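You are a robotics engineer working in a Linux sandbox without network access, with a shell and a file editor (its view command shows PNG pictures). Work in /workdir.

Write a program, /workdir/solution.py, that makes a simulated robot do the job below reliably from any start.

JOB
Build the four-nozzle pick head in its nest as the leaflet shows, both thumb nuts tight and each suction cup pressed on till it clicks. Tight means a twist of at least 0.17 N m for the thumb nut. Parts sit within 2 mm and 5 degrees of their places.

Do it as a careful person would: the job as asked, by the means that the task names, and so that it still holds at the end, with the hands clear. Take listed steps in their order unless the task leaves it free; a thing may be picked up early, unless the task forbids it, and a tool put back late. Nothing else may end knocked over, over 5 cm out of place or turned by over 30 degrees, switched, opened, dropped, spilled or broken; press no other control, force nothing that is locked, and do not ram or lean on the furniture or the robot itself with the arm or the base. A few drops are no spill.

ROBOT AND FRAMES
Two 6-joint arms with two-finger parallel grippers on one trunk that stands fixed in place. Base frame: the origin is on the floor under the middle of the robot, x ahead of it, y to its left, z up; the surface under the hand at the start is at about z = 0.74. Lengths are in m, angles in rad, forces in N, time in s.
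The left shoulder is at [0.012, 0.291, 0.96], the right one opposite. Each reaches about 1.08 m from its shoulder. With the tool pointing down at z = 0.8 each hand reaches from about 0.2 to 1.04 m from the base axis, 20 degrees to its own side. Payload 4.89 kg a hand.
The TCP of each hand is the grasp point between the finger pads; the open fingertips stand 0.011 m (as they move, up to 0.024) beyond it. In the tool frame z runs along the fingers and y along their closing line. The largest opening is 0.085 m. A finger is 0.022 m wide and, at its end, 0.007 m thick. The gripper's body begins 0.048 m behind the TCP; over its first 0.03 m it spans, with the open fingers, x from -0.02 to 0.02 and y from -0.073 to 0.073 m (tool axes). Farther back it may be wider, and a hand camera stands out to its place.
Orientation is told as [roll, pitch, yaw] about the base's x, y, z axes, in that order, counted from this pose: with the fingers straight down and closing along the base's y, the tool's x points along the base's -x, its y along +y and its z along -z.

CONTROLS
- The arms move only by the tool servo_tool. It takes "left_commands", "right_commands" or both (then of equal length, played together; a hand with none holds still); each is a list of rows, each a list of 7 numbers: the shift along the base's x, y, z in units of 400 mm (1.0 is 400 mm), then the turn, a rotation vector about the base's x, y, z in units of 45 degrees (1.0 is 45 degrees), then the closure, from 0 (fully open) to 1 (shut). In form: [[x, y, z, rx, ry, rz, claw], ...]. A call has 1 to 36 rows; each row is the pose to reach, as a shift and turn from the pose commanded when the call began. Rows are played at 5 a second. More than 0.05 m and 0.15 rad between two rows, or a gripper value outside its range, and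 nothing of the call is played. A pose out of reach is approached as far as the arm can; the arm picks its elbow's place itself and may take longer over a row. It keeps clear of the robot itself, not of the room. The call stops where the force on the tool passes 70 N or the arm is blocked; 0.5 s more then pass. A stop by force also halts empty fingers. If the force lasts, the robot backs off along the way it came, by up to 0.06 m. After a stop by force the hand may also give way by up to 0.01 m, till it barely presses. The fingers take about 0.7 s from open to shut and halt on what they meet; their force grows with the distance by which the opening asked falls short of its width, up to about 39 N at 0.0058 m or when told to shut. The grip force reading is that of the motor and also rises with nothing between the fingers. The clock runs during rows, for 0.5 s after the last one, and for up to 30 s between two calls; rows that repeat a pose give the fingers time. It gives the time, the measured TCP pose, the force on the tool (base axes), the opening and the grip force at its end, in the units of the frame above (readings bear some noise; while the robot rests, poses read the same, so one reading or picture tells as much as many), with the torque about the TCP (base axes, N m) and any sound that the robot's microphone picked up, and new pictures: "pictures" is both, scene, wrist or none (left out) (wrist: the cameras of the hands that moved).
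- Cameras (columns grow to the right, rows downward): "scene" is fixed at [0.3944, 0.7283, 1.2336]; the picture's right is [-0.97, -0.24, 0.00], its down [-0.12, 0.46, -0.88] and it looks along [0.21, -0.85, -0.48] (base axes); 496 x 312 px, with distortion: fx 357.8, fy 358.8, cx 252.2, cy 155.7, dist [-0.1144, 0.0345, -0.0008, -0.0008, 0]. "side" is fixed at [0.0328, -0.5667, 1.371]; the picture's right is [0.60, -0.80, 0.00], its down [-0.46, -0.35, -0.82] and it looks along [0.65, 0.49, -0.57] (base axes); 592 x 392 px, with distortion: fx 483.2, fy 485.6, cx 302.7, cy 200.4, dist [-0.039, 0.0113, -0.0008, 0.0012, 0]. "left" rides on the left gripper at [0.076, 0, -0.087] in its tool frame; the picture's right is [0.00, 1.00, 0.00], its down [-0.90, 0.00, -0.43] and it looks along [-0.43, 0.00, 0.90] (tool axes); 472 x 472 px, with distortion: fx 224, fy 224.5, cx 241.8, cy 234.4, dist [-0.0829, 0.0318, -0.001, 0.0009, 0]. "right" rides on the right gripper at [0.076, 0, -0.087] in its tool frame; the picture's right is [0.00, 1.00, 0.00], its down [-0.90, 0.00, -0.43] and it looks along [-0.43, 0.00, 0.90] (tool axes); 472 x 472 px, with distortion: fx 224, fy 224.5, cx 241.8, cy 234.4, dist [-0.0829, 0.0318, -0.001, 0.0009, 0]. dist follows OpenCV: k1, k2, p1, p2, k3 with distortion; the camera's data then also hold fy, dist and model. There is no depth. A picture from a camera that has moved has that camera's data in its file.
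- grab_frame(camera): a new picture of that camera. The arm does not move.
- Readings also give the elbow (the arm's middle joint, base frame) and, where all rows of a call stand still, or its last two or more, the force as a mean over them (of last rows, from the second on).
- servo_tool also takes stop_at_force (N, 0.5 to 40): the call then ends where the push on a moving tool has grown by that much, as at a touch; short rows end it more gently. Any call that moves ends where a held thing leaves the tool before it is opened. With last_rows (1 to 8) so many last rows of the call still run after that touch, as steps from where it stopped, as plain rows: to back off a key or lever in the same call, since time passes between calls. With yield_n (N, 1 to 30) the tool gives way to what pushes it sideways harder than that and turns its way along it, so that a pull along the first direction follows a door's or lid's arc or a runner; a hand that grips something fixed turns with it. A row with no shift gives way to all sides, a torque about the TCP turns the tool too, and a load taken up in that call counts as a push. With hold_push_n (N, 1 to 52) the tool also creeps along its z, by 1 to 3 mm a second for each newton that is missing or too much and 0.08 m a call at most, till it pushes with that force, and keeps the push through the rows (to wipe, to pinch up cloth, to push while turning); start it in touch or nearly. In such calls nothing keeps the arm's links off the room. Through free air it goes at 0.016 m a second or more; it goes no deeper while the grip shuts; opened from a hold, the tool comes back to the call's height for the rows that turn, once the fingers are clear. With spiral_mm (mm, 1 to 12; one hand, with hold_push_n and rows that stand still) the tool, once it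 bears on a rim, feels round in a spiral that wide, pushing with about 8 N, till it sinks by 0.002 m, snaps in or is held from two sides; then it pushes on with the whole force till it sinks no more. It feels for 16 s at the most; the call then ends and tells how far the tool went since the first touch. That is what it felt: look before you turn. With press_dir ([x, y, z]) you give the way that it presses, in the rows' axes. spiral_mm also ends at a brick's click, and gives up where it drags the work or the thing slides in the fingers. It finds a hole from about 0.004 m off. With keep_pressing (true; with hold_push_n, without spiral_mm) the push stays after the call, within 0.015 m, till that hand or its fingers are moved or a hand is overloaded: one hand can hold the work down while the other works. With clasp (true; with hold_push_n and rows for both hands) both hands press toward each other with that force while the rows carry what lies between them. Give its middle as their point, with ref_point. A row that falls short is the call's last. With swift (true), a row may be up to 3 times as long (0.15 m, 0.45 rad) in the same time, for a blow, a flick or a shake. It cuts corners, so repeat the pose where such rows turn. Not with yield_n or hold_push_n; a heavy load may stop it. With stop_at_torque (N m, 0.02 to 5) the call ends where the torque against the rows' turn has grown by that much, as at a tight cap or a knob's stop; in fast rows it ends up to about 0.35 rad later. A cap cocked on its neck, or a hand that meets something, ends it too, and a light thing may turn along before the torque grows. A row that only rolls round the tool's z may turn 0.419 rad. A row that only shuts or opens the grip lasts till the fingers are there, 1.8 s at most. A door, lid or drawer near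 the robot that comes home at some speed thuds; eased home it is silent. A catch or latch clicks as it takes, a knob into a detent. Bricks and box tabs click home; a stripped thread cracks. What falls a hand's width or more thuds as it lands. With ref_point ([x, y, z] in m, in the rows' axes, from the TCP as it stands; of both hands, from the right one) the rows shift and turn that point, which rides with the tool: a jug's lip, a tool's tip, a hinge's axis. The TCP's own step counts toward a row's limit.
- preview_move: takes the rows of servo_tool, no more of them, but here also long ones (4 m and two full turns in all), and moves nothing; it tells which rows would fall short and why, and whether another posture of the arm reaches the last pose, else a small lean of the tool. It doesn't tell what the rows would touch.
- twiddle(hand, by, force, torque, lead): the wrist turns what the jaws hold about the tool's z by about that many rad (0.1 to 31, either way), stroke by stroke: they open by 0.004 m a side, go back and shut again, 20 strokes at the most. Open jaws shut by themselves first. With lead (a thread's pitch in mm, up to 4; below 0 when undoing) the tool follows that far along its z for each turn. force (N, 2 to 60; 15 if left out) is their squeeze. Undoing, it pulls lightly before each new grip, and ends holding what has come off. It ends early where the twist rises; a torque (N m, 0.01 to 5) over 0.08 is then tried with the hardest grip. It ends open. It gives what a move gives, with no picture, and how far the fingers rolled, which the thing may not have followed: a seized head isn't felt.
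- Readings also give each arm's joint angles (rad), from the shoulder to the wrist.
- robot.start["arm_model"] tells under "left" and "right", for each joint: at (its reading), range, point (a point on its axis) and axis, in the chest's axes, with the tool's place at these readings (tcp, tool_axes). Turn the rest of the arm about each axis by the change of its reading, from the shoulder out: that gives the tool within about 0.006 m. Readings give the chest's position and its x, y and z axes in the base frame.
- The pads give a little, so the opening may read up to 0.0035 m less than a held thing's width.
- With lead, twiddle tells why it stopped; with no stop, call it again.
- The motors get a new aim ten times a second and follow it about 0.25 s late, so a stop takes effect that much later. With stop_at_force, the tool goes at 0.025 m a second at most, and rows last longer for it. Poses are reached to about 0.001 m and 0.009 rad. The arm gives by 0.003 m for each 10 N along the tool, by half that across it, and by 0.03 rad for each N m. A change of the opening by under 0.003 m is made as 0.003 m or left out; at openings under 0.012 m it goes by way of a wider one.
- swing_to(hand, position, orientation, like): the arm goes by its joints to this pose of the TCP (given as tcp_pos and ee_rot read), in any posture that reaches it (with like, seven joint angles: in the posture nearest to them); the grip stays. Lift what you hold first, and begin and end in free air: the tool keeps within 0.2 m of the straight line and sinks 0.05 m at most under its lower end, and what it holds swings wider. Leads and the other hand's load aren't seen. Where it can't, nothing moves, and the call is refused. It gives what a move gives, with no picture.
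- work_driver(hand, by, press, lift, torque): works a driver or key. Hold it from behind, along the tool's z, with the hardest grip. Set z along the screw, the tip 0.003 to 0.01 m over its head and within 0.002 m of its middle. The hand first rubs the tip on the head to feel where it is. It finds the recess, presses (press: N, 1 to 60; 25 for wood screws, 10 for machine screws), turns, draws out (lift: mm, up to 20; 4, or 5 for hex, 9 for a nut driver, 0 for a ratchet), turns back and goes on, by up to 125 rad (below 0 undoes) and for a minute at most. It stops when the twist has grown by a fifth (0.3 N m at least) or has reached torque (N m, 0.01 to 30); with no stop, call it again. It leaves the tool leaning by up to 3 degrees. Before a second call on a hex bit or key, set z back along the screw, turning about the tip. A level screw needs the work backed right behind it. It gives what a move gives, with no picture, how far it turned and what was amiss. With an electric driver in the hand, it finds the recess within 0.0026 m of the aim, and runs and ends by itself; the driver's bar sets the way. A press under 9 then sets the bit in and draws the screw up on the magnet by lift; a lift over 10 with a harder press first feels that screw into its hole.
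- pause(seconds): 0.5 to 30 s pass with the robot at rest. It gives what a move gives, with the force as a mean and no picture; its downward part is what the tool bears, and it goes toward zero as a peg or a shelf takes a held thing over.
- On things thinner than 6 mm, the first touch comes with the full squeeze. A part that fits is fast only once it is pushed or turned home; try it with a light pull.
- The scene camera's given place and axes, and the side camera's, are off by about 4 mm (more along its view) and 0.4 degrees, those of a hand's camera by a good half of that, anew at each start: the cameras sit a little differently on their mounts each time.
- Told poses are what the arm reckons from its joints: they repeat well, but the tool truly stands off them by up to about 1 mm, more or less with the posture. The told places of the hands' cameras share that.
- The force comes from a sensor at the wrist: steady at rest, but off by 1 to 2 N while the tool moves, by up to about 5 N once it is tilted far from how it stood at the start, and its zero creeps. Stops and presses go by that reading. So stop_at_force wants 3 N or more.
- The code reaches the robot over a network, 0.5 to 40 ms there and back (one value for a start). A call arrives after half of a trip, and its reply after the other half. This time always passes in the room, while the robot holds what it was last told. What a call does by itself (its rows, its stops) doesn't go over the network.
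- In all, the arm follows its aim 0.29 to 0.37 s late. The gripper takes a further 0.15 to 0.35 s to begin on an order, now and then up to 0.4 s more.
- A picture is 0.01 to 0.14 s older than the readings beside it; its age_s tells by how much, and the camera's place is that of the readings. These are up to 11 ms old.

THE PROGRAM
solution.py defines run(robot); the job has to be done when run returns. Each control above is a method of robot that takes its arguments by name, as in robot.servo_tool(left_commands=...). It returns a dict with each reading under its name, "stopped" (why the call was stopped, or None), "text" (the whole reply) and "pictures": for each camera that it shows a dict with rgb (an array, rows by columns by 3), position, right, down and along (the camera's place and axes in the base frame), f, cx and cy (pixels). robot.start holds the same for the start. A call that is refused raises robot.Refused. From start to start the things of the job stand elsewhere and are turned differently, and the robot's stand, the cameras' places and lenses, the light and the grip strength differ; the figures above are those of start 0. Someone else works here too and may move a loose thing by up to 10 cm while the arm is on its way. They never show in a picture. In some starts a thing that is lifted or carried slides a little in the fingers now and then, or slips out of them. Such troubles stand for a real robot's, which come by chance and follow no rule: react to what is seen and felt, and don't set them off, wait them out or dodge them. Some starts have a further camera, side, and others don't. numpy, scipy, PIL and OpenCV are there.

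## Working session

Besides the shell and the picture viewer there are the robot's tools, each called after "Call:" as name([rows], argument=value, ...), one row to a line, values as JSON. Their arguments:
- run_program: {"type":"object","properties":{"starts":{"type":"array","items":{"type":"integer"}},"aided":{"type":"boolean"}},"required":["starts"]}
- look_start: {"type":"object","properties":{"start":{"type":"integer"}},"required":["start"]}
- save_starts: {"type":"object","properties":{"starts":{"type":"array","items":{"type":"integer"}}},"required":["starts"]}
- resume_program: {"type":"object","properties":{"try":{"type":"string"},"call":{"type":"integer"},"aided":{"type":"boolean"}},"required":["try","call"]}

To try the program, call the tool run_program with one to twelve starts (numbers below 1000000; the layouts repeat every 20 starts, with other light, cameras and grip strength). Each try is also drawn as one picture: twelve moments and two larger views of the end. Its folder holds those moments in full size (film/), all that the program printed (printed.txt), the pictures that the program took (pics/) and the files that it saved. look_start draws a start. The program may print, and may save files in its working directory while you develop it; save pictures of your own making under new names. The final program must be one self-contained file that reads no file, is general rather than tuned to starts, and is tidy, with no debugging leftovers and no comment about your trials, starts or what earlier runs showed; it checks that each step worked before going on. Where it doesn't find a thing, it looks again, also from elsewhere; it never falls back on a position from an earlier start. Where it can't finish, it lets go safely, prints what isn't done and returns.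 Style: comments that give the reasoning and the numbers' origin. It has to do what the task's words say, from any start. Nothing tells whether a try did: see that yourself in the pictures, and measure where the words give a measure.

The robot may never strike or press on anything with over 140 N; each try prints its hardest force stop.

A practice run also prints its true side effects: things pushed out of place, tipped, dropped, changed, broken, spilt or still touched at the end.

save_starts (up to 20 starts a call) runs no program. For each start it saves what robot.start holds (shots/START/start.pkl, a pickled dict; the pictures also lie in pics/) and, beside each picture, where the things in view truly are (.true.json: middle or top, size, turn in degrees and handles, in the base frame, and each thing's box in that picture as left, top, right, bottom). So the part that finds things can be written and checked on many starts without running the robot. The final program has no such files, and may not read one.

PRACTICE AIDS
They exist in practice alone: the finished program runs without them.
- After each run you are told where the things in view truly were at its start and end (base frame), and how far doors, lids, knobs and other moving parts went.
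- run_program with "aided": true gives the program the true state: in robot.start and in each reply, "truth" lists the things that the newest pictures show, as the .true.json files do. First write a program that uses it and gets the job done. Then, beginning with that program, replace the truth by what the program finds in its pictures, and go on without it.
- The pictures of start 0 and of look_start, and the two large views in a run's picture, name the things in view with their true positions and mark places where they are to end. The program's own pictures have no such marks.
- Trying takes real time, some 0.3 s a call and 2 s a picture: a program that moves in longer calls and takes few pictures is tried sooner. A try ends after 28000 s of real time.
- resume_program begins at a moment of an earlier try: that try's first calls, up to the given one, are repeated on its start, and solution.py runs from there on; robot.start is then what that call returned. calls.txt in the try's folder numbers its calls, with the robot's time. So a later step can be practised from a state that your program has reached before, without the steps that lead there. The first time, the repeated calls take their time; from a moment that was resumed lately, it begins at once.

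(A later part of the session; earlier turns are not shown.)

```bash
cd /workdir && cat src/50_find.py
```

```text
# ---------------------------------------------------------------- finding things

CELL = 0.002


class Mosaic:
    """The colours at a height over the bench, or over the solids on it, blended from the views; those
    from straight above count most."""

    def __init__(self, views, height, low, high, sharp=12, solids=np.zeros((0, 7))):
        x, y = np.meshgrid(np.arange(low[0], high[0], CELL), np.arange(low[1], high[1], CELL), indexing="ij")
        self.points = np.stack([x, y, np.zeros_like(x)], -1)
        self.points[..., 2] = ground(solids, self.points) + height
        total, weight = np.zeros(x.shape + (3,), np.float32), np.zeros(x.shape, np.float32)
        for view in views:
            uv = view.project(self.points)
            share = sample(view.clear, uv) * unit(view.place - self.points)[..., 2] ** sharp
            total += share[..., None] * sample(view.logs, uv)
            weight += share
        self.seen = weight > 0.5 ** sharp
        self.logs = self.seen[..., None] * total / np.maximum(weight, 1e-9)[..., None]

    def best_match(self, image, shape, size, yaws):
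        """Where a shape, a function of its own x and y that gives weights, fits an image best:
        score, place and yaw."""
        x, y = np.meshgrid(*[np.arange(-size, size + 1e-4, CELL, np.float32)] * 2, indexing="ij")
        best = (-np.inf, None, 0.0)
        for yaw in yaws:
            kernel = shape(x * np.cos(yaw) + y * np.sin(yaw), y * np.cos(yaw) - x * np.sin(yaw))
            scores = cv2.filter2D(image.astype(np.float32), -1, kernel.astype(np.float32), borderType=cv2.BORDER_CONSTANT)
            if scores.max() > best[0]:
                best = (scores.max(), self.points[np.unravel_index(scores.argmax(), scores.shape)], yaw)
        return best[0], np.append(best[1][:2], BENCH), best[2]


def framed(half_length, half_width, frame=0.008):
    """Weights for a rectangle that stands out from a frame round it; a perfect match scores 1."""
    def shape(x, y):
        out = np.maximum(np.abs(x) - half_length, np.abs(y) - half_width)
        inside, border, ring = out < 0, (out < 0) & (out > -frame), (out > 0) & (out < frame)
        return 0.5 * inside / inside.sum() + 0.5 * border / border.sum() - ring / ring.sum()
    return shape


def shades(logs):
    """Soft masks for the colours of the job. In these logs the racks read (0.2, 0.2, -0.2), the bar
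    (-0.4, -0.35, 0.45) and the nest (-1, 0.15, -0.1); shadows change the light but not the colour."""
    light, red, blue = np.moveaxis(logs, -1, 0)
    dark = ramp(-light, 0.3, 0.8) * ramp(red - blue, -0.15, 0.0) * ramp(-red, -0.55, -0.35) * ramp(blue, -0.4, -0.22)
    return {DARK: dark, RUBBER: dark,
            STEEL: ramp(red - blue, -0.25, -0.1) * ramp(-red, -0.55, -0.35) * ramp(blue, -0.45, -0.3),
            PALE: ramp(red - blue, 0.1, 0.26) * ramp(light, -0.6, -0.3) * ramp(blue, -0.5, -0.35),
            BLUE: ramp(blue - red, 0.15, 0.55),
            RED: ramp(red, 0.45, 0.9) * ramp(red + blue, 0.2, 0.5),
            BRASS: ramp(-blue, 0.17, 0.3) * ramp(-red - 0.55 * blue, -0.14, -0.06) * ramp(red, 0.02, 0.08)}


# Half length, half width and height of the face that a flat thing shows from above.
FLAT_LOOKS = {"nest": (0.112, 0.032, 0.010), "rack": (0.084, 0.050, 0.014), "shaft rack": (0.084, 0.050, 0.018),
              "block": (0.087, 0.017, 0.022), "bar": (0.086, 0.013, 0.008)}


def find_flat(kind, views, low, high, known, allowed=None, rise=0.0):
    """The best place for a flat thing within an area, apart from the known things of its colour."""
    tint, (half_length, half_width, height) = TINT[kind], FLAT_LOOKS[kind]
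    mosaic = Mosaic(views, height + rise, low, high)
    taken = distance_to(solids_near([t for t in known if TINT[t.kind] == tint], mosaic.points[0, 0], 2.0),
                        mosaic.points * [1, 1, 0]) < 0.002
    if allowed:
        taken |= ~allowed(mosaic.points)
    score, place, yaw = mosaic.best_match(shades(mosaic.logs)[tint] * ~taken, framed(half_length, half_width),
                                          0.124, np.radians(np.arange(-180, 0, 3)))
    thing = Thing(kind, place, turn(UP * yaw))
    thing.score = score
    return thing


def ground(solids, points, pegs=False):
    """The height of what a part would rest on at these places; only a long one rests on pegs and studs."""
    height = np.full(points.shape[:-1], BENCH)
    for solid in solids[(solids[:, 3] > 0) | pegs]:
        height = np.where(distance_to(solid[None], points * [1, 1, 0]) < 0, np.maximum(height, solid[6]), height)
    return height


def resting(kind, middle, level, axis=UP):
    """A round part with its axis along `axis`, its middle over a place and its lowest point on a level."""
    return Thing(kind, middle, along_axis(axis)).over(np.append(middle[:2], level))


def fallen_axes(kind):
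    """The ways a part can lie: cups slope from lip to body, and a nut may lean on an edge."""
    rings = np.vstack(ROUND[kind][2])
    slope = (rings[-1, 1] - rings[0, 1]) / (rings[-1, 0] - rings[0, 0]) * ("cup" in kind)
    if kind == "nut":
        return [unit(heading(a) + UP * rise) for a in np.arange(10) * np.pi / 5 for rise in (0.2, 0.7, 1.8)] + [-UP]
    if kind == "shaft":
        return []                           # see laid_shaft
    if kind in ("bush", "sleeve"):
        return [heading(a) for a in np.arange(10) * np.pi / 10]
    return [unit(heading(a) + UP * slope) for a in np.arange(20) * np.pi / 10] + [-UP]


def dropped(thing, along, solids):
    """A long part where it lies, at the slope along its length that brings its weight lowest. A shaft's
    weight is over its collar, so on even ground it lies level."""
    weight = thing.world(UP * (COLLAR + 0.002)) if thing.round else thing.middle
    points, slopes = np.vstack(thing.hulls()) - weight, np.linspace(-0.5, 0.5, 41)
    needs = ground(solids, weight + points, not thing.round) - points[:, 2] - slopes[:, None] * (points @ along)
    best = needs.max(1).argmin()
    rotation = turn(cross(along, UP) * np.arctan(slopes[best]))
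    return Thing(thing.kind, np.append(weight[:2], needs[best].max()) + rotation @ (thing.pos - weight), rotation @ thing.axes)


def laid_shaft(middle, course, solids):
    return dropped(resting("shaft", middle, BENCH, heading(course)), heading(course), solids)


def ways_of(thing):
    """Upright parts can only slide; one that has fallen may rest on an edge, so it is free."""
    if not thing.round:
        return FLAT
    if abs(thing.axis[2]) > 0.999:
        return SLIDE
    return np.vstack([SLIDE, RISE, np.hstack([np.zeros((2, 3)), 0.2 * thing.axes.T[:2]])])


def best_views(views, point, count=6):
    """The nearest views of a point, passing over those from a direction already taken."""
    chosen = []
    for view in sorted((v for v in views if v.sees(point)), key=lambda v: np.linalg.norm(v.place - point)):
        if all(unit(view.place - point) @ unit(v.place - point) < 0.985 for v in chosen):
            chosen.append(view)
    return chosen[:count]


def scan(thing, views, solids, radius):
    """Slides a part over the ground round its place, to where its outline has the most contrast."""
    steps = np.arange(-radius, radius + 1e-4, 0.0015)
    shifts = np.stack([*np.meshgrid(steps, steps), np.zeros((len(steps),) * 2)], -1).reshape(-1, 3)
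    if thing.kind != "shaft" or thing.upright:
        shifts[:, 2] = ground(solids, thing.foothold() + shifts) - thing.foothold()[2]
    total, count = np.zeros(len(shifts)), 1
    for view in views:
        points, normals, tints = visible_outline(thing, view, solids)
        uv = view.project(points) + (view.project(thing.middle + shifts) - view.project(thing.middle))[:, None]
        probe = normals * max(1.2, 0.001 * view.scale(thing.middle))
        fall = contrast(sample(view.logs, uv - probe) - sample(view.logs, uv + probe), tints)
        total, count = total + np.tanh(fall / 0.5).sum(1), count + len(points)
    thing.pos += shifts[total.argmax()]
    thing.score = total.max() / count
    return thing


def rate(thing, views, solids):
    """How well the pictures bear a thing out: the share of its outline that lies on an edge. A round
    part also has to stand out from what is round it there, and to have its colour."""
    votes, colours = [np.zeros(0)], [np.zeros(1)]
    for view in views:
        points, normals, tints = visible_outline(thing, view, solids)
        if len(points):
            miss, found = find_edges(view, points, normals, tints, 2)
            scale = view.scale(thing.middle)
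            slack = 0.5 + 0.0003 * scale            # edge noise plus the arm's own error
            votes.append(found * np.exp(-0.5 * (miss / slack) ** 2))
            if thing.round:
                tint = TINT[thing.kind]
                inner, outer = (sample(view.logs, view.project(points) + normals * by * scale) for by in (-0.002, 0.0025))
                votes[-1] *= np.where(tints.any(1), ramp(contrast(inner - outer, tints), 0.05, 0.27), 1)
                colours.append(shades(inner)[tint][(tints == tint).all(1) | (tint == STEEL)])
    votes = np.concatenate(votes)
    return votes.sum() / max(len(votes), 20) * (ramp(np.concatenate(colours).mean(), 0.15, 0.5) if thing.round else 1)


def slide_along(thing, views, solids):
    """Few edges tell a flat thing's place lengthwise, so a fit can come to rest short of it."""
    trials = [refine(thing.copy(by * thing.axes[:, 0]), views, solids, FLAT) for by in np.arange(-0.02, 0.021, 0.004)]
    best = max(trials, key=lambda trial: rate(trial, views, solids))
    thing.pos, thing.axes = best.pos, best.axes


def judge(thing, views, solids):
    """Rates a round part that was fitted freely, and so may have sunk into what it should rest on."""
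    corners = np.vstack(thing.hulls())
    sunk = max(-distance_to(solids, corners).min(), BENCH - corners[:, 2].min())
    thing.score = rate(thing, views, solids) * ramp(-sunk, -0.0045, -0.003)
    return thing


def identify(kinds, place, views, fixtures, radius=0.009, first=None):
    """The best guess at which of these kinds rests near a place, and how. Most stand upright."""
    views, solids = best_views(views, place), solids_near(fixtures, place, 0.1)
    best = Thing(kinds[0], place)
    for fallen in (False, True):
        guesses = [scan(resting(kind, place, ground(solids, place), axis), views[:4 if fallen else 6], solids, radius)
                   for kind in kinds for axis in (fallen_axes(kind) if fallen else [UP])]
        blank = all(t.score < 0.04 for t in guesses)
        if first and fallen != first.upright:
            guesses.append(first)
        for thing in sorted(guesses, key=lambda t: -t.score)[:4]:
            if thing.score > 0.05:
                refine(thing, views, solids, ways_of(thing), (4, 3, 2, 2, 1.5) if fallen else (3, 2, 1.5))
                if fallen and not thing.lying:
                    thing = resting(thing.kind, thing.middle, ground(solids, thing.middle), UP * np.sign(thing.axis[2]))
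                    refine(thing, views, solids, SLIDE)
                best = max(best, judge(thing, views, solids), key=lambda t: t.score)
        if best.score > SURE + 0.1 or blank:
            break
    return best


def tip_shows(shaft, views):
    """How plainly something stands out 30 to 37 mm from a shaft's collar, where only its tip reaches."""
    line, total = shaft.world(np.arange(0.057, 0.0641, 0.001)[:, None] * UP), 0.0
    for view in views:
        side = 0.007 * unit(cross(shaft.axis, view.place - shaft.middle))
        on, left, right = (sample(view.logs, view.project(line + k * side)) * [0.7, 1.5, 1.5] for k in (0, 1, -1))
        total += np.tanh(np.sqrt(np.maximum(np.sum((on - left) * (on - right), 1), 0)) / 0.3).mean()
    return total / max(len(views), 1)


def identify_shaft(place, course, views, fixtures):
    """The best fit of a fallen shaft near a place and along a course, either way round."""
    views, solids = best_views(views, place), solids_near(fixtures, place, 0.1)
    shafts = [scan(laid_shaft(place, course + half, solids), views, solids, 0.012) for half in (0, np.pi)]
    shafts = [judge(refine(t, views, solids, ways_of(t), (3, 3, 2, 1.5)), views, solids) for t in shafts]
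    best = max(shafts, key=lambda t: t.score + 0.3 * (tip_shows(t, views) - tip_shows(t.flipped(), views)))
    # The pictures give its slope to about 3 degrees; even ground gives it better.
    laid = laid_shaft(best.middle, best.course, solids)
    if laid.level and abs(best.axis[2]) < 0.08 and abs(best.middle[2] - laid.middle[2]) < 0.0025:
        laid.score = best.score
        return refine(laid, views, solids, FLAT)
    return best


def streaks(mosaic, free):
    """Place, course and strength of the grey streaks, as long as a shaft, that stand out on both sides."""
    grey = shades(mosaic.logs)[STEEL] * ramp(mosaic.logs[..., 0], -0.85, -0.55) * free
    x, y = np.meshgrid(*[np.arange(-0.046, 0.0461, CELL)] * 2, indexing="ij")
    courses, scores = np.arange(20) * np.pi / 20, []
    for course in courses:
        sides = [ndimage.shift(mosaic.logs, heading(course + np.pi / 2) * by / CELL, order=1) for by in (0.008, -0.008)]
        ridge = np.min([contrast(mosaic.logs - side, steel_against(side)) for side in sides], 0)
        along, across = np.abs(x * np.cos(course) + y * np.sin(course)), np.abs(y * np.cos(course) - x * np.sin(course))
        line, beyond = (across < 0.002) & (along < 0.032), (across < 0.002) & (along > 0.036) & (along < 0.046)
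        scores.append(cv2.filter2D(ramp(ridge, 0.05, 0.4) * grey, -1, line / line.sum() - 0.4 * beyond / beyond.sum()))
    best = np.max(scores, 0) + 1e-6 * mosaic.points[..., 0]         # no two alike
    peaks = (best == ndimage.maximum_filter(best, 9)) & (best > 0.35)
    rows = zip(mosaic.points[peaks], courses[np.argmax(scores, 0)[peaks]], best[peaks])
    return sorted(rows, key=lambda row: -row[2])[:14]


def blobs_of(tint, mosaic, free, fixtures):
    """The places where a colour makes a small blob, the plainest first."""
    image = shades(mosaic.logs)[tint]
    for thing in fixtures:
        # On a fixture of its own colour a part only shows as a darker spot.
        on = distance_to(thing.solids(), mosaic.points * [1, 1, 0])
        if (thing.kind, tint) in (("nest", DARK), ("bar", BLUE)) and (on < -0.003).any():
            light = mosaic.logs[..., 0]
            image = np.where(on < 0.002, image * ramp(np.median(light[on < -0.003]) - light, 0.05, 0.4), image)
        elif thing.kind == "block" and tint not in (RED, BRASS, BLUE):
            image = image * (on > 0.001)
    # What a 30 mm square of the colour explains is no small part.
    image = ndimage.gaussian_filter(image * free, 2.2)
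    blobs = image - np.maximum(ndimage.grey_opening(image, 15), 0.5 * ndimage.gaussian_filter(image, 7))
    peaks = (blobs == ndimage.maximum_filter(blobs, 7)) & (blobs > 0.06)
    return mosaic.points[peaks][np.argsort(-blobs[peaks])[:24]]


def busy_places(mosaic, free):
    """Places 18 mm apart on all that isn't plain, from the middle of the area outward."""
    detail = np.linalg.norm(mosaic.logs - ndimage.gaussian_filter(mosaic.logs, (3, 3, 0)), axis=-1) * free
    places = mosaic.points[4::9, 4::9][ndimage.uniform_filter(detail, 9)[4::9, 4::9] > 0.04]
    return places[np.argsort(np.linalg.norm(places - mosaic.points.mean((0, 1)), axis=1))[:200]]


def find_parts(wanted, views, low, high, scene, allowed, sought=None):
    """Up to wanted[kind] loose parts of each kind in an area. Colour blobs give the candidates, and
    their outlines in the pictures decide. The kind that is sought is also tried wherever else
    something shows, as a part can hide on its own colour."""
    known, fixtures = [t for t in scene.things if t.round], scene.fixtures()
    mosaic = Mosaic(views, 0.014, low, high, 6, solids_near([t for t in fixtures if t.fitted], np.zeros(3), 2.0))
    free = allowed(mosaic.points) & mosaic.seen
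    free &= distance_to(solids_near(known, mosaic.points[0, 0], 2.0), mosaic.points * [1, 1, 0]) > 0.001
    trials = [([kind for kind in kinds if wanted[kind]], blobs_of(TINT[kinds[0]], mosaic, free, fixtures))
              for kinds in (["sleeve"], ["bush"], ["blue cup"], ["nut", "black cup"])]
    if wanted.get(sought):
        trials.append(([sought], busy_places(mosaic, free)))
    found = []
    for place, course, strength in streaks(mosaic, free) if wanted["shaft"] else ():
        shaft = identify_shaft(place, course, views, fixtures)
        shaft.score *= 0.5 + 0.6 * strength
        if shaft.score > 0.33 and all(np.linalg.norm(shaft.middle - other) > 0.012 for other in scene.refuted):
            found.append(shaft)
    for kinds, places in trials:
        for place in places:
            sure = [t for t in found if t.score > SURE]
            short = any(sum(t.kind == kind for t in sure) < wanted[kind] for kind in kinds)
            if short and all(np.linalg.norm((t.middle - place)[:2]) > 0.012 for t in sure):
                thing = identify(kinds, place, views, fixtures)
                ruled_out = [t.middle for t in known + sure] + scene.refuted * bool(thing.score < SURE + 0.1)
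                if thing.score > 0.3 and all(np.linalg.norm(thing.middle - other) > 0.012 for other in ruled_out):
                    found.append(thing)
    parts = []
    for thing in sorted(found, key=lambda t: -t.score):
        apart = all(np.linalg.norm(thing.middle - t.middle) > 0.012 for t in parts)
        if apart and sum(t.kind == thing.kind for t in parts) < wanted[thing.kind]:
            parts.append(thing)
    return parts


def settle(kind, views, low, high, scene, allowed):
    """Finds a flat thing in an area: level on the bench or, as the block or the bar may have fallen,
    on top of something, askew or on its side."""
    best = Thing(kind, np.zeros(3))
    for rise in (0.0, 0.02, 0.06)[:3 if kind in WIDTH else 1]:
        guess = find_flat(kind, views, low, high, scene.things, allowed, rise)
        near, solids = best_views(views, guess.middle, 8), solids_near(scene.things, guess.middle, 0.15)
        trials = [(guess.copy(), FLAT, 0.0)]
        for roll in np.radians([0, 25, -25, 55, -55, 90, -90]) if kind in WIDTH else ():
            rolled = Thing(kind, guess.pos, guess.axes @ turn([roll, 0.0, 0.0])).over(guess.pos + UP * rise)
            trials += [(thing, FREE, 0.08) for thing in (dropped(rolled, guess.axes[:, 0], solids), rolled)]
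        for thing, ways, handicap in trials:
            refine(thing, near, solids, ways, (8, 6, 4, 3, 2, 1.5))
            thing.score = rate(thing, near, solids) - handicap
            best = max(best, thing, key=lambda t: t.score)
            if best.score > 0.72:
                return best
    return best


def groove_on_top(bush, views):
    """Whether the end taken as a bush's top is the one with the groove, a dark line 20.7 mm up."""
    around, along = np.linspace(-0.9, 0.9, 9)[:, None, None], np.arange(-2.4, 2.5, 0.4)[:, None] / 1000
    dips = np.zeros(2)
    for view in views:
        front = unit(bush.local(view.place) * [1, 1, 0])
        wall = 0.008 * (np.cos(around) * front + np.sin(around) * cross(UP, front))
        for end, height in enumerate((0.0207, HEIGHT["bush"] - 0.0207)):
            points = bush.world(wall + UP * (height + along))
            light = sample(view.logs[..., 0], view.project(points)).mean(0)
            dips[end] += view.sees(points).all() * (min(light[:5].max(), light[-5:].max()) - light[3:-3].min())
    return dips[0] >= dips[1]


def find_leaflet(views, nest):
    """The middle of the leaflet's lower edge and its yaw: 0.424 m of white with the bench before it."""
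    def shape(x, y):
        board, before = (np.abs(x) < 0.212) & (y > 0) & (y < 0.02), (np.abs(x) < 0.222) & (y > -0.01) & (y < 0.02)
        return board / board.sum() - (before & ~board) / (before & ~board).sum()
    mosaic = Mosaic(views, 0.003, nest.pos[:2] + [0.06, -0.4], nest.pos[:2] + [0.36, 0.4])
    _, place, yaw = mosaic.best_match(shades(mosaic.logs)[PALE], shape, 0.224, np.radians(np.arange(-110, -69, 2)))
    return Thing("leaflet", place, turn(UP * yaw))
```

```bash
cd /workdir && cat src/60_scene.py src/65_plan.py
```

```text
# ---------------------------------------------------------------- room for the hand

LEAFLET_LEAN = 0.57         # it leans back by this much for each metre of height
WALL = 0.19                 # behind the leaflet's lower edge


@functools.lru_cache(None)
def hand_points(gap_mm, fine):
    """Points on the hand's surface in the tool frame, and how uncertain the outline is at each."""
    points, doubt = [], []
    for box in hand_boxes(gap_mm / 1000):
        fingertip = box[5] > 0
        spacing = (0.004 if fingertip else 0.009) * (1 if fine else 2)
        ticks = [np.linspace(a, b, int(np.ceil((b - a) / spacing)) + 1) for a, b in box.reshape(3, 2)]
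        grid = np.stack(np.meshgrid(*ticks), -1).reshape(-1, 3)
        points.append(grid[((grid == box[::2]) | (grid == box[1::2])).any(1)])
        doubt.append(np.full(len(points[-1]), 0.0 if fingertip else 0.003))
    return np.vstack(points), np.concatenate(doubt)


class Scene:
    """What is known to be on the bench."""

    def __init__(self):
        self.things, self.leaflet = [], None
        self.strange = np.zeros((0, 7))     # solids over whatever else the survey showed
        self.refuted = []                   # places where a close look showed no part after all

    def all(self, *kinds):
        return [thing for thing in self.things if thing.kind in kinds]

    def loose(self, *kinds):
        return [thing for thing in self.all(*kinds) if not thing.fitted]

    def fixtures(self):
        """The things that a small part can rest on."""
        return [thing for thing in self.things if not thing.round]

    def one(self, kind):
        return self.all(kind)[0]

    def solids(self, point, radius, without=()):
        near = np.hypot(*(self.strange[:, :2] - point[:2]).T) < radius
        return np.vstack([solids_near([t for t in self.things if t not in without], point, radius), self.strange[near]])

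    def before_leaflet(self, points):
        """Distance from the leaflet and from the wall behind it."""
        x, y, z = np.moveaxis(self.leaflet.local(points), -1, 0)
        face = (LEAFLET_LEAN * z - y) / np.hypot(1, LEAFLET_LEAN)
        side = np.abs(x) - 0.214
        return np.minimum(np.where(np.minimum(face, side) > 0, np.hypot(face, side), np.maximum(face, side)), WALL - y)

    def note_strangers(self, mosaic):
        """Covers what is neither bench nor a known thing with posts. Their height isn't seen, so it is
        taken as 30 mm and rises toward the middle of a large patch, up to 0.15 m."""
        known = distance_to(solids_near(self.things, mosaic.points[0, 0], 2.0), mosaic.points * [1, 1, 0]) < 0.016
        odd = (np.hypot(mosaic.logs[..., 1], mosaic.logs[..., 2]) > 0.15) & ~known & (self.before_leaflet(mosaic.points) > 0.012)
        depth = ndimage.distance_transform_edt(ndimage.binary_opening(odd, iterations=2)) * CELL
        depth = ndimage.maximum_filter(depth, 7)[3::7, 3::7]
        places, tops = mosaic.points[3::7, 3::7][depth > 0], np.clip(depth[depth > 0], 0.03, 0.15)
        self.strange = np.column_stack([places[:, :2], np.zeros((len(tops), 3)), np.full(len(tops), 0.009), BENCH + tops])

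    def avoid(self, place):
        """Marks a place where something unseen was felt."""
        self.strange = np.vstack([self.strange, [place[0], place[1], 0, 0, 0, 0.015, BENCH + 0.03]])

    def room(self, arm, pose, gap, solids):
        """The hand's clearance at a pose from what stands up beside it; below zero if it is out of
        reach, or within 1 mm of what lies under the fingertips."""
        if not (arm.reaches(*pose) and arm.reaches(pose[0] + UP * 0.05, pose[1])):
            return -1.0
        local, doubt = hand_points(round(gap * 1000), True)
        points = pose[0] + local @ pose[1].T
        _, _, elbow, first_joint, wrist, _ = arm.posture(*pose)
        joints = np.array([first_joint, wrist, (first_joint + wrist) / 2, 0.75 * first_joint + 0.25 * elbow])
        # The wrist's housings reach 60 mm from their axes.
        points, doubt = np.vstack([points, joints]), np.append(doubt, [0.075] * len(joints))
        lows = points[:, 2] - doubt
        near = lows < solids[:, 6].max(initial=0) + 0.012
        under = solids[:, 6] < lows.min() + 0.001
        below, beside = (np.min(distance_to(solids[which], points[near]) - doubt[near], initial=1) for which in (under, ~under))
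        if min(below, lows.min() - BENCH) < 0.001:
            return -0.001
        return min(beside, np.min(self.before_leaflet(points) - doubt) - 0.003, 0.012)

    def lift_needed(self, points, solids, margin):
        """How far points have to rise to pass over everything by a margin."""
        x, y, z = self.leaflet.local(points).T
        lift = max(margin - z.min(), np.max(np.minimum((y + margin) / LEAFLET_LEAN, 0.29) - z,
                                            where=np.abs(x) < 0.214 + margin, initial=0))
        points = points[points[:, 2] < solids[:, 6].max(initial=0) + margin]
        for top in np.unique(solids[:, 6]):
            over = distance_to(solids[solids[:, 6] == top], points * [1, 1, 0]) < margin
            lift = np.max(top + margin - points[:, 2], where=over, initial=lift)
        return lift

    def route(self, arm, end, load=None):
        """Poses from the hand's aim to `end`: straight up, across as low as what stands between allows,
        so that a part which slips doesn't fall far, and straight down. `load` is the held thing with
        its pose in the tool frame."""
        local = hand_points(round(arm.gap * 1000), False)[0]
        if load:
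            local = np.vstack([local, load.corners()])
        line = [arm.aim] + arm.line(arm.aim, end, speed=0.3)
        heights = []
        for pos, axes in line:
            solids = self.solids(pos, 0.13)
            heights.append(pos[2] + self.lift_needed(pos + local @ axes.T, solids, 0.012))
        # Neighbouring poses share their need, as the arm lags and rounds its corners.
        heights = ndimage.maximum_filter1d(heights, 5, mode="nearest")
        for _ in range(12):
            heights = np.maximum(heights, ndimage.maximum_filter1d(heights, 3, mode="nearest") - 0.012)
        across = [(np.append(pos[:2], z), axes) for (pos, axes), z in zip(line, heights)]
        poses = []
        if across[0][0][2] > arm.aim[0][2] + 0.002:
            poses += arm.line(arm.aim, across[0], speed=0.6) + across[:1]
        poses += across[3:-1:3] + across[-1:]
        if across[-1][0][2] > end[0][2] + 0.0002:
            poses += across[-1:] * 2 + arm.line(across[-1], end, speed=0.5)
        return poses


# ---------------------------------------------------------------- choosing a grip

# In mm: the height on a part that the pads have to cover, the height that they have to stay above
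# while it is fitted, its width there, and how far it goes from meeting its counterpart to its seat.
GRIPS = {kind: np.array(row) / 1000 for kind, row in {
    "block": (18, 9, 34, 6), "bush": (22, 17.5, 16, 14), "shaft": (53, 45, 8, 22), "sleeve": (26, 18, 14, 50),
    "bar": (6, 1.5, 26, 22), "nut": (11, 4, 24.5, 8), "black cup": (20, 6, 20, 9.5), "blue cup": (20, 6, 16, 9.5),
}.items()}
YAWS = np.arange(-12, 12) * np.pi / 12
PAD = 0.011                 # half a finger's width
MAX_TILT = np.radians(57)   # beyond this the hand's body comes down on the bench


class Move:
    """One pick and place. The arm takes `thing` with the tool at `grip`, holds it as `load` (its pose
    in the tool frame), and leaves it as `target` with the tool turned to `axes`, leaning by `tilt`."""

    def __init__(self, arm, thing, grip, load, width, opening, tilt):
        self.arm, self.thing, self.grip, self.load = arm, thing, grip, load
        self.width, self.opening, self.tilt = width, opening, tilt
        self.target = self.axes = None
        self.put_downs = 0

    release = property(lambda self: (self.target.pos - self.axes @ self.load.pos, self.axes))


def way_out(axes):
    """The steepest way up for open fingers that doesn't brush what is between them."""
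    return unit(UP - axes[:, 1] * axes[2, 1])


def flat_holds(thing):
    """The ways to take the block or the bar, reckoned as if it lay level across; see holds."""
    cover, above, width, _ = GRIPS[thing.kind]
    slope = -np.arcsin(thing.axes[2, 0])
    lengthwise = turn(UP * thing.yaw) @ turn([0.0, slope, 0.0])
    axes = lengthwise @ turn([thing.on_side * np.copysign(np.pi / 2, thing.axes[2, 1]), 0.0, 0.0])
    part = Thing(thing.kind, thing.middle - axes[:, 2] * HEIGHT[thing.kind] / 2, axes)
    high, deepest = cover - HEIGHT[thing.kind] / 2, cover - above
    if thing.on_side:
        high, deepest, width = width / 2 - 0.004, 0.005, HEIGHT[thing.kind]
    # A grip off the middle lets the block's weight turn it in the fingers; the bar is light.
    shifts = (0, 0.012, -0.012) if thing.kind == "block" else (0, 0.026, -0.026, 0.05, -0.05, 0.075, -0.075)
    return [(part, thing.yaw + half, sign * slope, part.middle + lengthwise @ [x, 0, high], deepest, width)
            for x in shifts for half, sign in ((0, 1), (np.pi, -1))]


def holds(thing, lay):
    """The ways to take a round part with a level closing line, as rows: the part (a sleeve either way
    round), the tool's yaw, the turn about the closing line that stands it up or lays it down, the
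    point that the pads cover, how far the fingertips may pass that point, and the width."""
    cover, above, width, _ = GRIPS[thing.kind]
    rows = []
    for part in (thing, thing.flipped())[:1 + (thing.kind == "sleeve" and thing.lying)]:
        lean = np.arccos(np.clip(part.axis[2], -1, 1))
        # A part on its head is taken by what is then its upper end.
        points = [(part.world(UP * (cover if lean < 2.0 or thing.kind == "shaft" else 0.0045)), width)]
        if lay and thing.kind == "shaft":
            points += [(part.world(UP * COLLAR), 0.015), (part.world(UP * 0.008), width)]
        rows += [(part, yaw + half, sign * (lean - lay * np.pi / 2), point, cover - above, across)
                 for point, across in points for yaw in ([part.course] if part.lying else YAWS)
                 for half, sign in ((0, 1), (np.pi, -1)) if sign > 0 or not part.upright]
    if lay and abs(thing.axis[2]) < 0.25:
        # End to end, for a part that lies in a pocket or against something.
        rows += [(thing, yaw, 0.0, thing.middle + UP * 0.003 + aside * heading(yaw), 0.009, HEIGHT[thing.kind])
                 for yaw in thing.course + np.array([0.5, -0.5]) * np.pi for aside in (0, 0.006, -0.006)]
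    return rows


def pad_place(limits, deepest):
    """Where the middle of the fingertips should be, along the tool's x and z, from the point to be
    covered, and how far that point then is from the pad's edges. Each limit is a tilt of the tool
    and how far below the point the pads may reach at that tilt."""
    x = np.linspace(-0.008, 0.008, 33)
    z = np.min([(below - x * np.sin(-tilt) - PAD * abs(np.sin(tilt))) / np.cos(tilt) for tilt, below in limits], 0)
    z = np.minimum(z, deepest)
    inside = np.minimum(z, PAD - np.abs(x))
    best = np.argmax(np.minimum(inside, 0.005) + 0.1 * z - 0.05 * np.abs(x))
    return np.array([x[best], 0.0, z[best]]), inside[best]


def placed(load, axes, target):
    """Where a load ends when it is left at a target with the tool turned to `axes`."""
    thing = Thing(load.kind, target.pos, axes @ load.axes, target.fitted, target.racked)
    return thing if thing.upright else thing.over(target.pos)


def find_release(scene, move, yaw, targets, need):
    """Sets the move's target and last pose to the first that leaves the hand `need` of room. At the
    pick head the fingers close across the block if they can, as its parts stand close together."""
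    load = move.load
    for target in targets:
        solids = scene.solids(target.pos, 0.3, [move.thing])
        across = sorted([target.yaw, target.yaw + np.pi], key=lambda y: abs(wrap(y - yaw)))
        others = sorted(YAWS[::2], key=lambda y: abs(wrap(y - yaw)))
        if load.round and not target.fitted:
            across = [yaw]
        for turned in across + others * (load.round and not (target.fitted and target.kind == "nut")):
            move.axes = tool_axes(turned, move.tilt)
            if move.thing.on_side:
                # It is rolled 13 degrees past its balance, so that it tips onto its foot when let go.
                roll = np.arctan(HEIGHT[load.kind] / WIDTH[load.kind]) + 0.23
                move.axes = turn(unit(swing_onto(move.axes @ load.axis, UP)) * roll) @ move.axes
            move.target = placed(load, move.axes, target)
            # A round part is only laid down where, and so turned that, it can be stood up next.
            if scene.room(move.arm, move.release, move.opening, solids) >= need and (
                    move.target.upright or not load.round or plan_move(scene, [move.arm], move.target, [target], need=0.004)):
                return True
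    return False


def plan_move(scene, arms, thing, targets, lay=False, need=0.0012):
    """The plainest move of a thing to one of the targets that leaves `need` of room round the
    fingers, or None. It ends upright, or lying with `lay`. The first arm is preferred."""
    above, goal, level = GRIPS[thing.kind][1], targets[0], thing.foothold()[2]
    options = []
    for part, yaw, over, point, deepest, width in holds(thing, lay) if thing.round else flat_holds(thing):
        left_at = placed(Thing(part.kind, part.pos, tool_axes(yaw, over).T @ part.axes), tool_axes(yaw), goal)
        below = left_at.world(part.local(point))[2] - goal.pos[2] - (above if goal.fitted else 0.0015)
        off_middle = np.hypot(*part.local(point)[:2])
        for tilt in over / 2 + np.radians([0, 8, -8, 16, -16, 26, -26, 45, -45]):
            # A nut has to be held square for the wrist to screw it on.
            askew = off_middle > 0.06 or (goal.kind == "nut" and abs(tilt) + abs(over) > 0.01)
            if max(abs(tilt), abs(tilt - over)) > MAX_TILT or (goal.fitted and askew):
                continue
            for lift in (0.0015, 0.0045, 0.0072):
                tip, inside = pad_place([(tilt, point[2] - level - lift), (tilt - over, below)], deepest)
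                if inside > 0.0022:
                    turned = abs(wrap(yaw - goal.yaw, np.pi)) if goal.fitted else abs(wrap(yaw))
                    cost = 3 * abs(tilt - over / 2) + 30 * lift - 400 * min(inside, 0.004) + 0.2 * turned + 20 * off_middle
                    options += [(cost + 0.4 * k + 0.05 * abs(wrap(yaw - np.arctan2(*-arm.aim_axes[1::-1, 0]))),
                                 arm, part, yaw, tilt, over, point, tip, width) for k, arm in enumerate(arms)]
    solids, tried, dead_ends = scene.solids(thing.middle, 0.3, [thing]), set(), set()
    for _, arm, part, yaw, tilt, over, point, tip, width in sorted(options, key=lambda option: option[0]):
        axes = tool_axes(yaw, tilt)
        pos = point + axes @ (tip - UP * tip_reach(width))
        load = Thing(part.kind, (part.pos - pos) @ axes, axes.T @ part.axes)
        held = (arm.side, *np.round(load.pos, 4), round(tilt - over, 2))
        if held in dead_ends or (held, yaw) in tried:
            continue
        tried.add((held, yaw))
        if not thing.round:
            pos, axes = carried((pos, axes), part, thing)
        for opening in (width + 0.010, width + 0.006):
            if scene.room(arm, (pos, axes), opening, solids) >= need:
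                move = Move(arm, thing, (pos, axes), load, width, opening, tilt - over)
                if find_release(scene, move, yaw, targets, min(need, 0.002)):
                    return move
                dead_ends.add(held)
                break
    return None


def carried(pose, old, new):
    """A tool pose that keeps its place on a thing as that goes from `old` to `new`."""
    return new.world(old.local(pose[0])), new.axes @ old.axes.T @ pose[1]


def plan_shove(scene, arms, thing):
    """For a thing that no grip has room at: an arm, and the first and last pose for its shut fingers
    to push the thing to where it lies more freely. Other small parts may be pushed along."""
    every = scene.solids(thing.middle, 0.4, [thing])
    fixed = scene.solids(thing.middle, 0.4, [thing] + [t for t in scene.loose(*ROUND) if not t.racked])
    body, options = thing.corners() + UP * 0.0025, []
    for course in YAWS + (thing.course if thing.round else thing.yaw):
        for length in (0.02, 0.045, 0.09):
            path = body + heading(course) * np.linspace(0.005, length, 8)[:, None, None]
            if distance_to(fixed, path).min() > -0.0005 and scene.before_leaflet(path).min() > 0.03:
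                room = np.minimum(distance_to(every, path[-1]), 0.025).mean()
                options.append((room - 0.05 * length, course, length))
    for _, course, length in sorted(options, reverse=True):
        way, across = heading(course), heading(course + np.pi / 2)
        for aside, arm, yaw in itertools.product((0, 0.006, -0.006), arms, course + np.arange(4) * np.pi / 2):
            track = body[np.abs((body - thing.middle) @ across - aside) < PAD] - thing.middle
            start = thing.middle + across * aside + way * (np.min(track @ way) - PAD - 0.004) + UP * (tip_reach(0) - 0.002)
            poses = [(start + way * k * (length + 0.004), tool_axes(yaw)) for k in (0, 0.5, 1)]
            if all(scene.room(arm, pose, 0.0, solids) > 0.0005 for pose, solids in zip(poses, (every, fixed, fixed))):
                return arm, poses[0], poses[-1]
    return None


def free_places(scene, arms, thing):
    """A few roomy places for a part on the open bench before the nest, which both arms reach. A
    shaft doesn't stand by itself, so its places are the rack's empty holes."""
    nest = scene.one("nest").pos
    grid = np.stack(np.meshgrid(np.arange(0.40, nest[0] + 0.1, 0.015), nest[1] + np.arange(-0.25, 0.25, 0.015), [BENCH]), -1)
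    grid = grid.reshape(-1, 3)
    solids = scene.solids(nest, 1.0, [thing])
    places = []
    for axes in [np.eye(3)] if thing.round else [turn(UP * yaw) for yaw in (0, -np.pi / 2, -np.pi / 4, np.pi / 4)]:
        body = Thing(thing.kind, np.zeros(3), axes).corners()[::5] * [1.08, 1, 0]
        clear = np.minimum(distance_to(solids, grid[:, None] + body).min(1), scene.before_leaflet(grid) - 0.1)
        far = np.max([np.linalg.norm((grid - arm.base)[:, :2], axis=1) for arm in arms], 0)
        merit = np.minimum(clear, 0.06) - 0.06 * np.linalg.norm(grid - thing.middle, axis=1) - np.maximum(far - 0.72, 0) / 4
        for _ in range(4):
            best = merit.argmax()
            if clear[best] > 0.012:
                places.append((merit[best], Thing(thing.kind, grid[best], axes)))
            merit = np.where(np.linalg.norm(grid - grid[best], axis=1) < 0.05, -1, merit)
    return [place for _, place in sorted(places, key=lambda row: -row[0])]
```

```bash
cd /workdir && cat src/70_survey.py src/dev_hook.py main_dev.py
```

```text
# ---------------------------------------------------------------- looking round

PARTS = {"bush": 4, "shaft": 4, "sleeve": 2, "nut": 2, "black cup": 2, "blue cup": 2}
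FLAT_PARTS = ("shaft rack", "rack", "block", "bar")


class Watcher:
    """Moves the hands about and keeps the scene up to date from their cameras."""

    def __init__(self, robot):
        self.link = Link(robot)
        self.arms = [Arm(self.link, "left"), Arm(self.link, "right")]
        self.scene = Scene()
        self.area = None                    # the low and high corners of where the parts can be

    def arms_for(self, point):
        """Both arms, the nearer first; one that is out already saves parking it."""
        return sorted(self.arms, key=lambda arm: np.linalg.norm(point - arm.base) + 0.1 * self.parked(arm))

    def parked(self, arm):
        return arm.aim[0][1] * arm.sign > 0.54 and arm.aim[0][0] < 0.4

    def park(self, arm):
        if not self.parked(arm):
            arm.play(self.scene.route(arm, (np.array([0.36, 0.56 * arm.sign, 0.98]), tool_axes(0.0))))

    def go(self, arm, pose, load=None):
        """Takes a hand to a pose, with the other one out of its way."""
        self.park(self.arms[arm is self.arms[0]])
        stopped = arm.play(self.scene.route(arm, pose, load))
        if stopped:
            raise Setback(f"the {arm.side} hand was stopped: {stopped}")

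    def within_reach(self, arm, pose):
        """A pose for a picture, raised over what stands there and drawn toward the shoulder as needed."""
        pos, axes = pose
        while arm.posture(pos, axes)[0] < 0.02 and np.linalg.norm((pos - arm.base)[:2]) > 0.5:
            pos = pos + 0.01 * unit((arm.base - pos) * [1, 1, 0])
        if self.scene.leaflet:
            points = pos + hand_points(round(arm.gap * 1000), False)[0] @ axes.T
            pos = pos + UP * self.scene.lift_needed(points, self.scene.solids(pos, 0.13), 0.02)
        return pos, axes

    def peer(self, arm, point, height, back, side=0.0, tilt=0.0):
        """A view of a point from `back` before it; `side` swings the camera round it from the shoulder's side."""
        yaw = np.arctan2(*(point - arm.base)[1::-1]) + side
        self.go(arm, self.within_reach(arm, camera_at(point + UP * height - back * heading(yaw), yaw, tilt)))
        return look(arm)

    def face_head(self, arm, point, side=0.0):
        """A slanting view across the pick head, from where its parts don't hide each other."""
        across = self.scene.one("nest").yaw + np.pi / 2 - np.arctan2(*(point - arm.base)[1::-1])
        return self.peer(arm, point, 0.12, 0.115, across + side, -0.25)

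    def look_down(self, places):
        """A view from each hand, with its camera at these places."""
        move_both(self.arms, [self.within_reach(arm, camera_at(place, 0.0)) for arm, place in zip(self.arms, places)])
        return [look(arm) for arm in self.arms]

    def sweep(self, middle, height=1.02):
        """Sixteen views, two at a time, of the bench round the nest."""
        views, pairs = [], [(0.33, -0.11), (0.11, -0.33)]
        for ahead in (0.10, -0.03, -0.16, -0.27):
            for pair in pairs:
                views += self.look_down([[middle[0] + ahead, np.clip(middle[1], -0.08, 0.08) + y, height] for y in pair])
            pairs.reverse()
        return views

    def open_bench(self, points):
        """Leaves out the leaflet, whose drawings have the parts' colours."""
        x, y, _ = np.moveaxis(self.scene.leaflet.local(points), -1, 0)
        return (y < -0.004) | (np.abs(x) > 0.225 + 0.6 * y)

    def survey(self):
        """Finds the nest from high up and the rest from 0.28 m over the bench, and calibrates the
        cameras on the flat things."""
        scene = self.scene
        views = self.look_down([[0.60, 0.16, 1.12], [0.60, -0.16, 1.12]])
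        x, y, _ = find_flat("nest", views, (0.4, -0.4), (0.9, 0.4), []).pos
        views += self.sweep((x, y))
        self.area = np.array([x - 0.38, -0.56]), np.array([x + 0.24, 0.52])
        nest = find_flat("nest", views, (x - 0.1, y - 0.25), (x + 0.1, y + 0.25), [])
        scene.things, scene.leaflet = [nest], find_leaflet(views, nest)
        for kind in ("rack", "rack", "block", "bar"):
            scene.things.append(find_flat(kind, views, *self.area, scene.things, self.open_bench))
        max(scene.all("rack"), key=lambda t: t.pos[1]).kind = "shaft rack"
        nest.pos = nest.world([0, 0.002, 0])
        # Till the stock is taken, the hands keep clear of where the shafts may stand.
        scene.things += self.empty_holes()
        for arm in self.arms[::-1]:
            # Turning the hand about the nest tells a shift of the camera from one of the arm.
            outward = np.arctan2(*(nest.pos - arm.base)[1::-1])
            views += [self.peer(arm, nest.pos, 0.22, back, side, tilt) for back, side, tilt in
                      ((0.05, -1.7, 0.0), (0.12, -outward, -0.35), (0.0, -outward, 0.2), (0.05, 1.7, 0.0))]
        scene.things = scene.fixtures()
        calibrate(self.arms, scene.things, views, (6, 4, 3, 2))
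        for thing in scene.things:
            slide_along(thing, best_views(views, thing.middle, 8), self.around(thing))
        calibrate(self.arms, scene.things, views, (3, 2, 1.5, 1.5))
        self.take_stock(views, *self.area)
        scene.note_strangers(Mosaic(views, 0.01, (x - 0.38, -0.7), (x + 0.3, 0.6)))

    def complete_stock(self):
        """Makes sure of every part before the block covers the nest, where a dark one may hide."""
        for attempt in (1, 2, 3):
            for thing in self.scene.loose(*PARTS):
                if thing.in_doubt and thing.score < SURE:
                    self.inspect(thing)
            lacking = [kind for kind in (*PARTS, *FLAT_PARTS) if self.missing(kind)]
            if not lacking or attempt == 3:
                return
            self.search_all(attempt, lacking[0])

    def missing(self, kind):
        return PARTS.get(kind, 1) - len(self.scene.all(kind))

    def take_stock(self, views, low, high, sought=None):
        """Brings the loose things of an area up to date: drops what the views don't bear out, and
        looks there for all that is missing, with more pains for the kind that is sought."""
        scene = self.scene
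        for thing in scene.loose(*PARTS, *FLAT_PARTS):
            inside = np.all((low < thing.middle[:2]) & (thing.middle[:2] < high))
            if inside and self.confirm(thing, best_views(views, thing.middle)) < 0.45:
                scene.things.remove(thing)
        for kind in FLAT_PARTS:
            if self.missing(kind):
                thing = settle(kind, views, low - 0.06, high + 0.06, scene, self.open_bench)
                if thing.score > 0.45:
                    scene.things.append(thing)
        for shaft in self.empty_holes():
            if self.missing("shaft") and self.confirm(shaft, best_views(views, shaft.middle)) > 0.45:
                scene.things.append(shaft)
        wanted = {kind: self.missing(kind) for kind in PARTS}
        if any(wanted.values()):
            scene.things += find_parts(wanted, views, low, high, scene, self.open_bench, sought)

    def empty_holes(self):
        """A shaft for each hole of the rack that none is known to stand in."""
        holes = [Thing("shaft", rack.world(hole), racked=True) for rack in self.scene.all("shaft rack") for hole in RACK_HOLES]
        return [hole for hole in holes if all(np.linalg.norm(hole.pos - t.pos) > 0.01 for t in self.scene.all("shaft"))]

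    def around(self, thing):
        """The solids that may hide a thing."""
        others = [t for t in self.scene.things if t.kind != thing.kind or np.linalg.norm(t.middle - thing.middle) > 0.006]
        return solids_near(others, thing.middle, 0.08 if thing.round else 0.15)

    def confirm(self, thing, views, reaches=(4, 3, 2, 1.5)):
        """Mends a thing's place from fresh views and rates it there."""
        solids = self.around(thing)
        # A shaft's place follows better from its rack than from its own glinting outline.
        if not thing.racked:
            refine(thing, views, solids, FLAT if thing.lying or not thing.round else SLIDE, reaches)
        thing.score = rate(thing, views, solids)
        return thing.score

    def inspect(self, thing):
        """Takes a close look from two sides at a part that has fallen or is in doubt, and puts what
        it shows in the part's stead."""
        arm = self.arms_for(thing.middle)[0]
        views = [self.peer(arm, thing.middle, 0.15, 0.035, side) for side in (-0.9, 0.9)]
        self.scene.things.remove(thing)
        if thing.kind == "shaft" and thing.lying:
            found = identify_shaft(thing.middle, thing.course, views, self.scene.fixtures())
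        else:
            found = identify([thing.kind], thing.middle, views, self.scene.fixtures(), first=thing)
        log('inspect', thing.kind, found.pos, found.axis, found.score)
        # Only the job's own parts are to be expected on its fixtures, where they also stand out less.
        on_fixture = distance_to(solids_near(self.scene.fixtures(), found.middle, 0.05), found.middle * [1, 1, 0]) < 0.01
        if found.score < (0.33 if on_fixture else 0.45 if found.kind == "shaft" else 0.55):
            self.scene.refuted.append(thing.middle)
            return
        if found.kind == "bush" and not groove_on_top(found, views):
            found = found.flipped()
        found.views = views
        self.scene.things.append(found)

    def search(self, place, sought):
        """Looks again round a place; what is moved or falls stays within about 0.1 m."""
        arm = self.arms_for(place)[0]
        place = np.append(place[:2], BENCH)
        views = [self.peer(arm, place + 0.07 * heading(angle), 0.25, 0.03) for angle in np.pi * np.array([0.25, 0.75, 1.25, 1.75])]
        self.take_stock(views, place[:2] - 0.15, place[:2] + 0.15, sought)

    def search_all(self, attempt, sought):
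        """Looks over the whole bench, from other places at each attempt and farther afield."""
        for arm in self.arms:
            self.park(arm)
        views = self.sweep(self.scene.one("nest").pos[:2] + 0.04 * heading(2.1 * attempt)[:2], 1.02 + 0.02 * attempt)
        self.take_stock(views, self.area[0] - 0.03 * attempt, self.area[1] + 0.03 * attempt, sought)


# ---- development only
import pickle, time, os, sys, glob
class Logged:
    def __init__(s, robot):
        global LG; LG = s
        s._r = robot; s.start = robot.start; s.Refused = robot.Refused; s.n = 0
        s.f = open('log.pkl', 'wb'); pickle.dump(('start', {}, robot.start), s.f)
    def __getattr__(s, name):
        def f(**kw):
            o = getattr(s._r, name)(**kw); s.n += 1
            pickle.dump((name, kw, o), s.f); s.f.flush()
            return o
        return f
def show(a, tag=''):
    o = a.link.reply
    print('%-8s #%d' % (tag, a.link.robot.n), 'p', (a.pos * 1000).round(1), 'F', a.force.round(1), 'T', a.read('wrist_torque').round(2), 'gap %.1f' % (a.gap * 1000), a.read('gripper_force'), o['stopped'] or '', o.get('sound') or '')
def keep(job):
    d = dict(arms=[{k: v for k, v in a.__dict__.items() if k != 'link'} for a in job.arms], area=job.area,
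             things=[dict(t.__dict__, views=[]) for t in job.scene.things], leaflet=job.scene.leaflet.__dict__, strange=job.scene.strange)
    pickle.dump(d, open('state_%d.pkl' % job.link.robot.n, 'wb')); return job.link.robot.n
def restore(job, run, n):
    d = pickle.load(open('/workdir/runs/%s/state_%d.pkl' % (run, n), 'rb'))
    for a, x in zip(job.arms, d['arms']): a.__dict__.update(x)
    def mk(x):
        t = Thing(x['kind'], x['pos']); t.racked = x['kind'] == 'shaft' and x['axes'][2, 2] > .96 and not x['fitted']; t.__dict__.update(x); return t
    job.area = d['area']; job.scene.things = [mk(x) for x in d['things']]; job.scene.leaflet = mk(d['leaflet']); job.scene.strange = d['strange']
    job.link.robot.n = n
np.set_printoptions(suppress=True, linewidth=170, precision=4)

LG = None
def log(*a):
    def f(x):
        if isinstance(x, np.ndarray): return '[' + ' '.join('%.3f' % v if np.abs(x).max() < 1.05 and False else '%.4g' % round(v, 3) for v in x) + ']'
        if isinstance(x, (float, np.floating)): return '%.3g' % x
        return str(x).replace('\n', ' / ').replace("; the commanded pose now lies on the row's line, as far along as the tool got", '').replace('the force on the tool changed by as much as was asked', 'touch')[:260]
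    with open('dev.txt', 'a') as o: o.write('#%d %.0fs ' % (LG.n if LG else 0, time.process_time()) + ' '.join(map(f, a)) + '\n')
_print = print
def print(*a, **k):
    _print(*a, **k)
    if LG: log('PRINT', *a)
def sabotage(chances, seed):
    rng = np.random.default_rng(seed); count = {}; real = Builder.go
    def go(job, arm, pose, load=None):
        if load is not None and rng.random() < chances.get(load.kind, 0) and count.get(load.kind, 0) < chances.get('max', 2):
            count[load.kind] = count.get(load.kind, 0) + 1
            job.park(job.arms[arm is job.arms[0]])
            poses = job.scene.route(arm, pose, load); k = rng.integers(2, len(poses) + 1)
            if rng.random() < 0.6: k = min(k, rng.integers(2, 9))
            arm.play(poses[:k]); arm.set_gap(arm.gap + 0.014); arm.stay(3)
            log('SABOTAGE', load.kind, k, len(poses), arm.pos)
            arm.set_gap(0.0)
            if arm.gap > 0.004: log('still held', arm.gap)
            raise Setback('sabotage')
        return real(job, arm, pose, load)
    Builder.go = go
def slides(chances, seed):
    rng = np.random.default_rng(seed); count = {}; real = Builder.pick
    def pick(job, move):
        kind = move.load.kind
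        if rng.random() < chances.get(kind, 0) and count.get(kind, 0) < chances.get('max', 2):
            count[kind] = count.get(kind, 0) + 1
            pos, axes = move.grip; th = np.radians(rng.uniform(2, 6)) * rng.choice([-1, 1]); s = rng.uniform(.001, .006) * (0.3 if kind == 'bar' else 1)
            P = UP * (tip_reach(move.width) - .005); new = axes @ turn([0, th, 0.])
            move.grip = (pos + axes @ P - new @ P + UP * s, new)
            log('SLIDE', kind, np.degrees(th), s * 1000)
        return real(job, move)
    Builder.pick = pick
_fit, _run = Builder.fit, run
def fit(job, *step):
    log('==== STEP', [s[:2] for s in STEPS].index(step[:2]), step[0], keep(job))
    if step[0] == 'block': log('stock', *['%s %.2f' % (t.kind[:3], t.score) for t in job.scene.things])
    return _fit(job, *step)
Builder.fit = fit
def run(robot):
    start = int(re.findall(r'start(\d+)', os.getcwd())[0])
    if 1000 <= start < 2000: sabotage({'block': .5, 'bar': .5, 'shaft': .3, 'nut': .3, 'blue cup': .3, 'black cup': .3, 'bush': .15, 'sleeve': .3, 'max': 1}, start)
    if 2000 <= start < 3000: slides({'block': .8, 'bar': .8, 'shaft': .6, 'nut': .6, 'blue cup': .6, 'black cup': .6, 'bush': .4, 'sleeve': .6, 'max': 2}, start)
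    _run(Logged(robot))
    log('cpu %.0f' % time.process_time())
```

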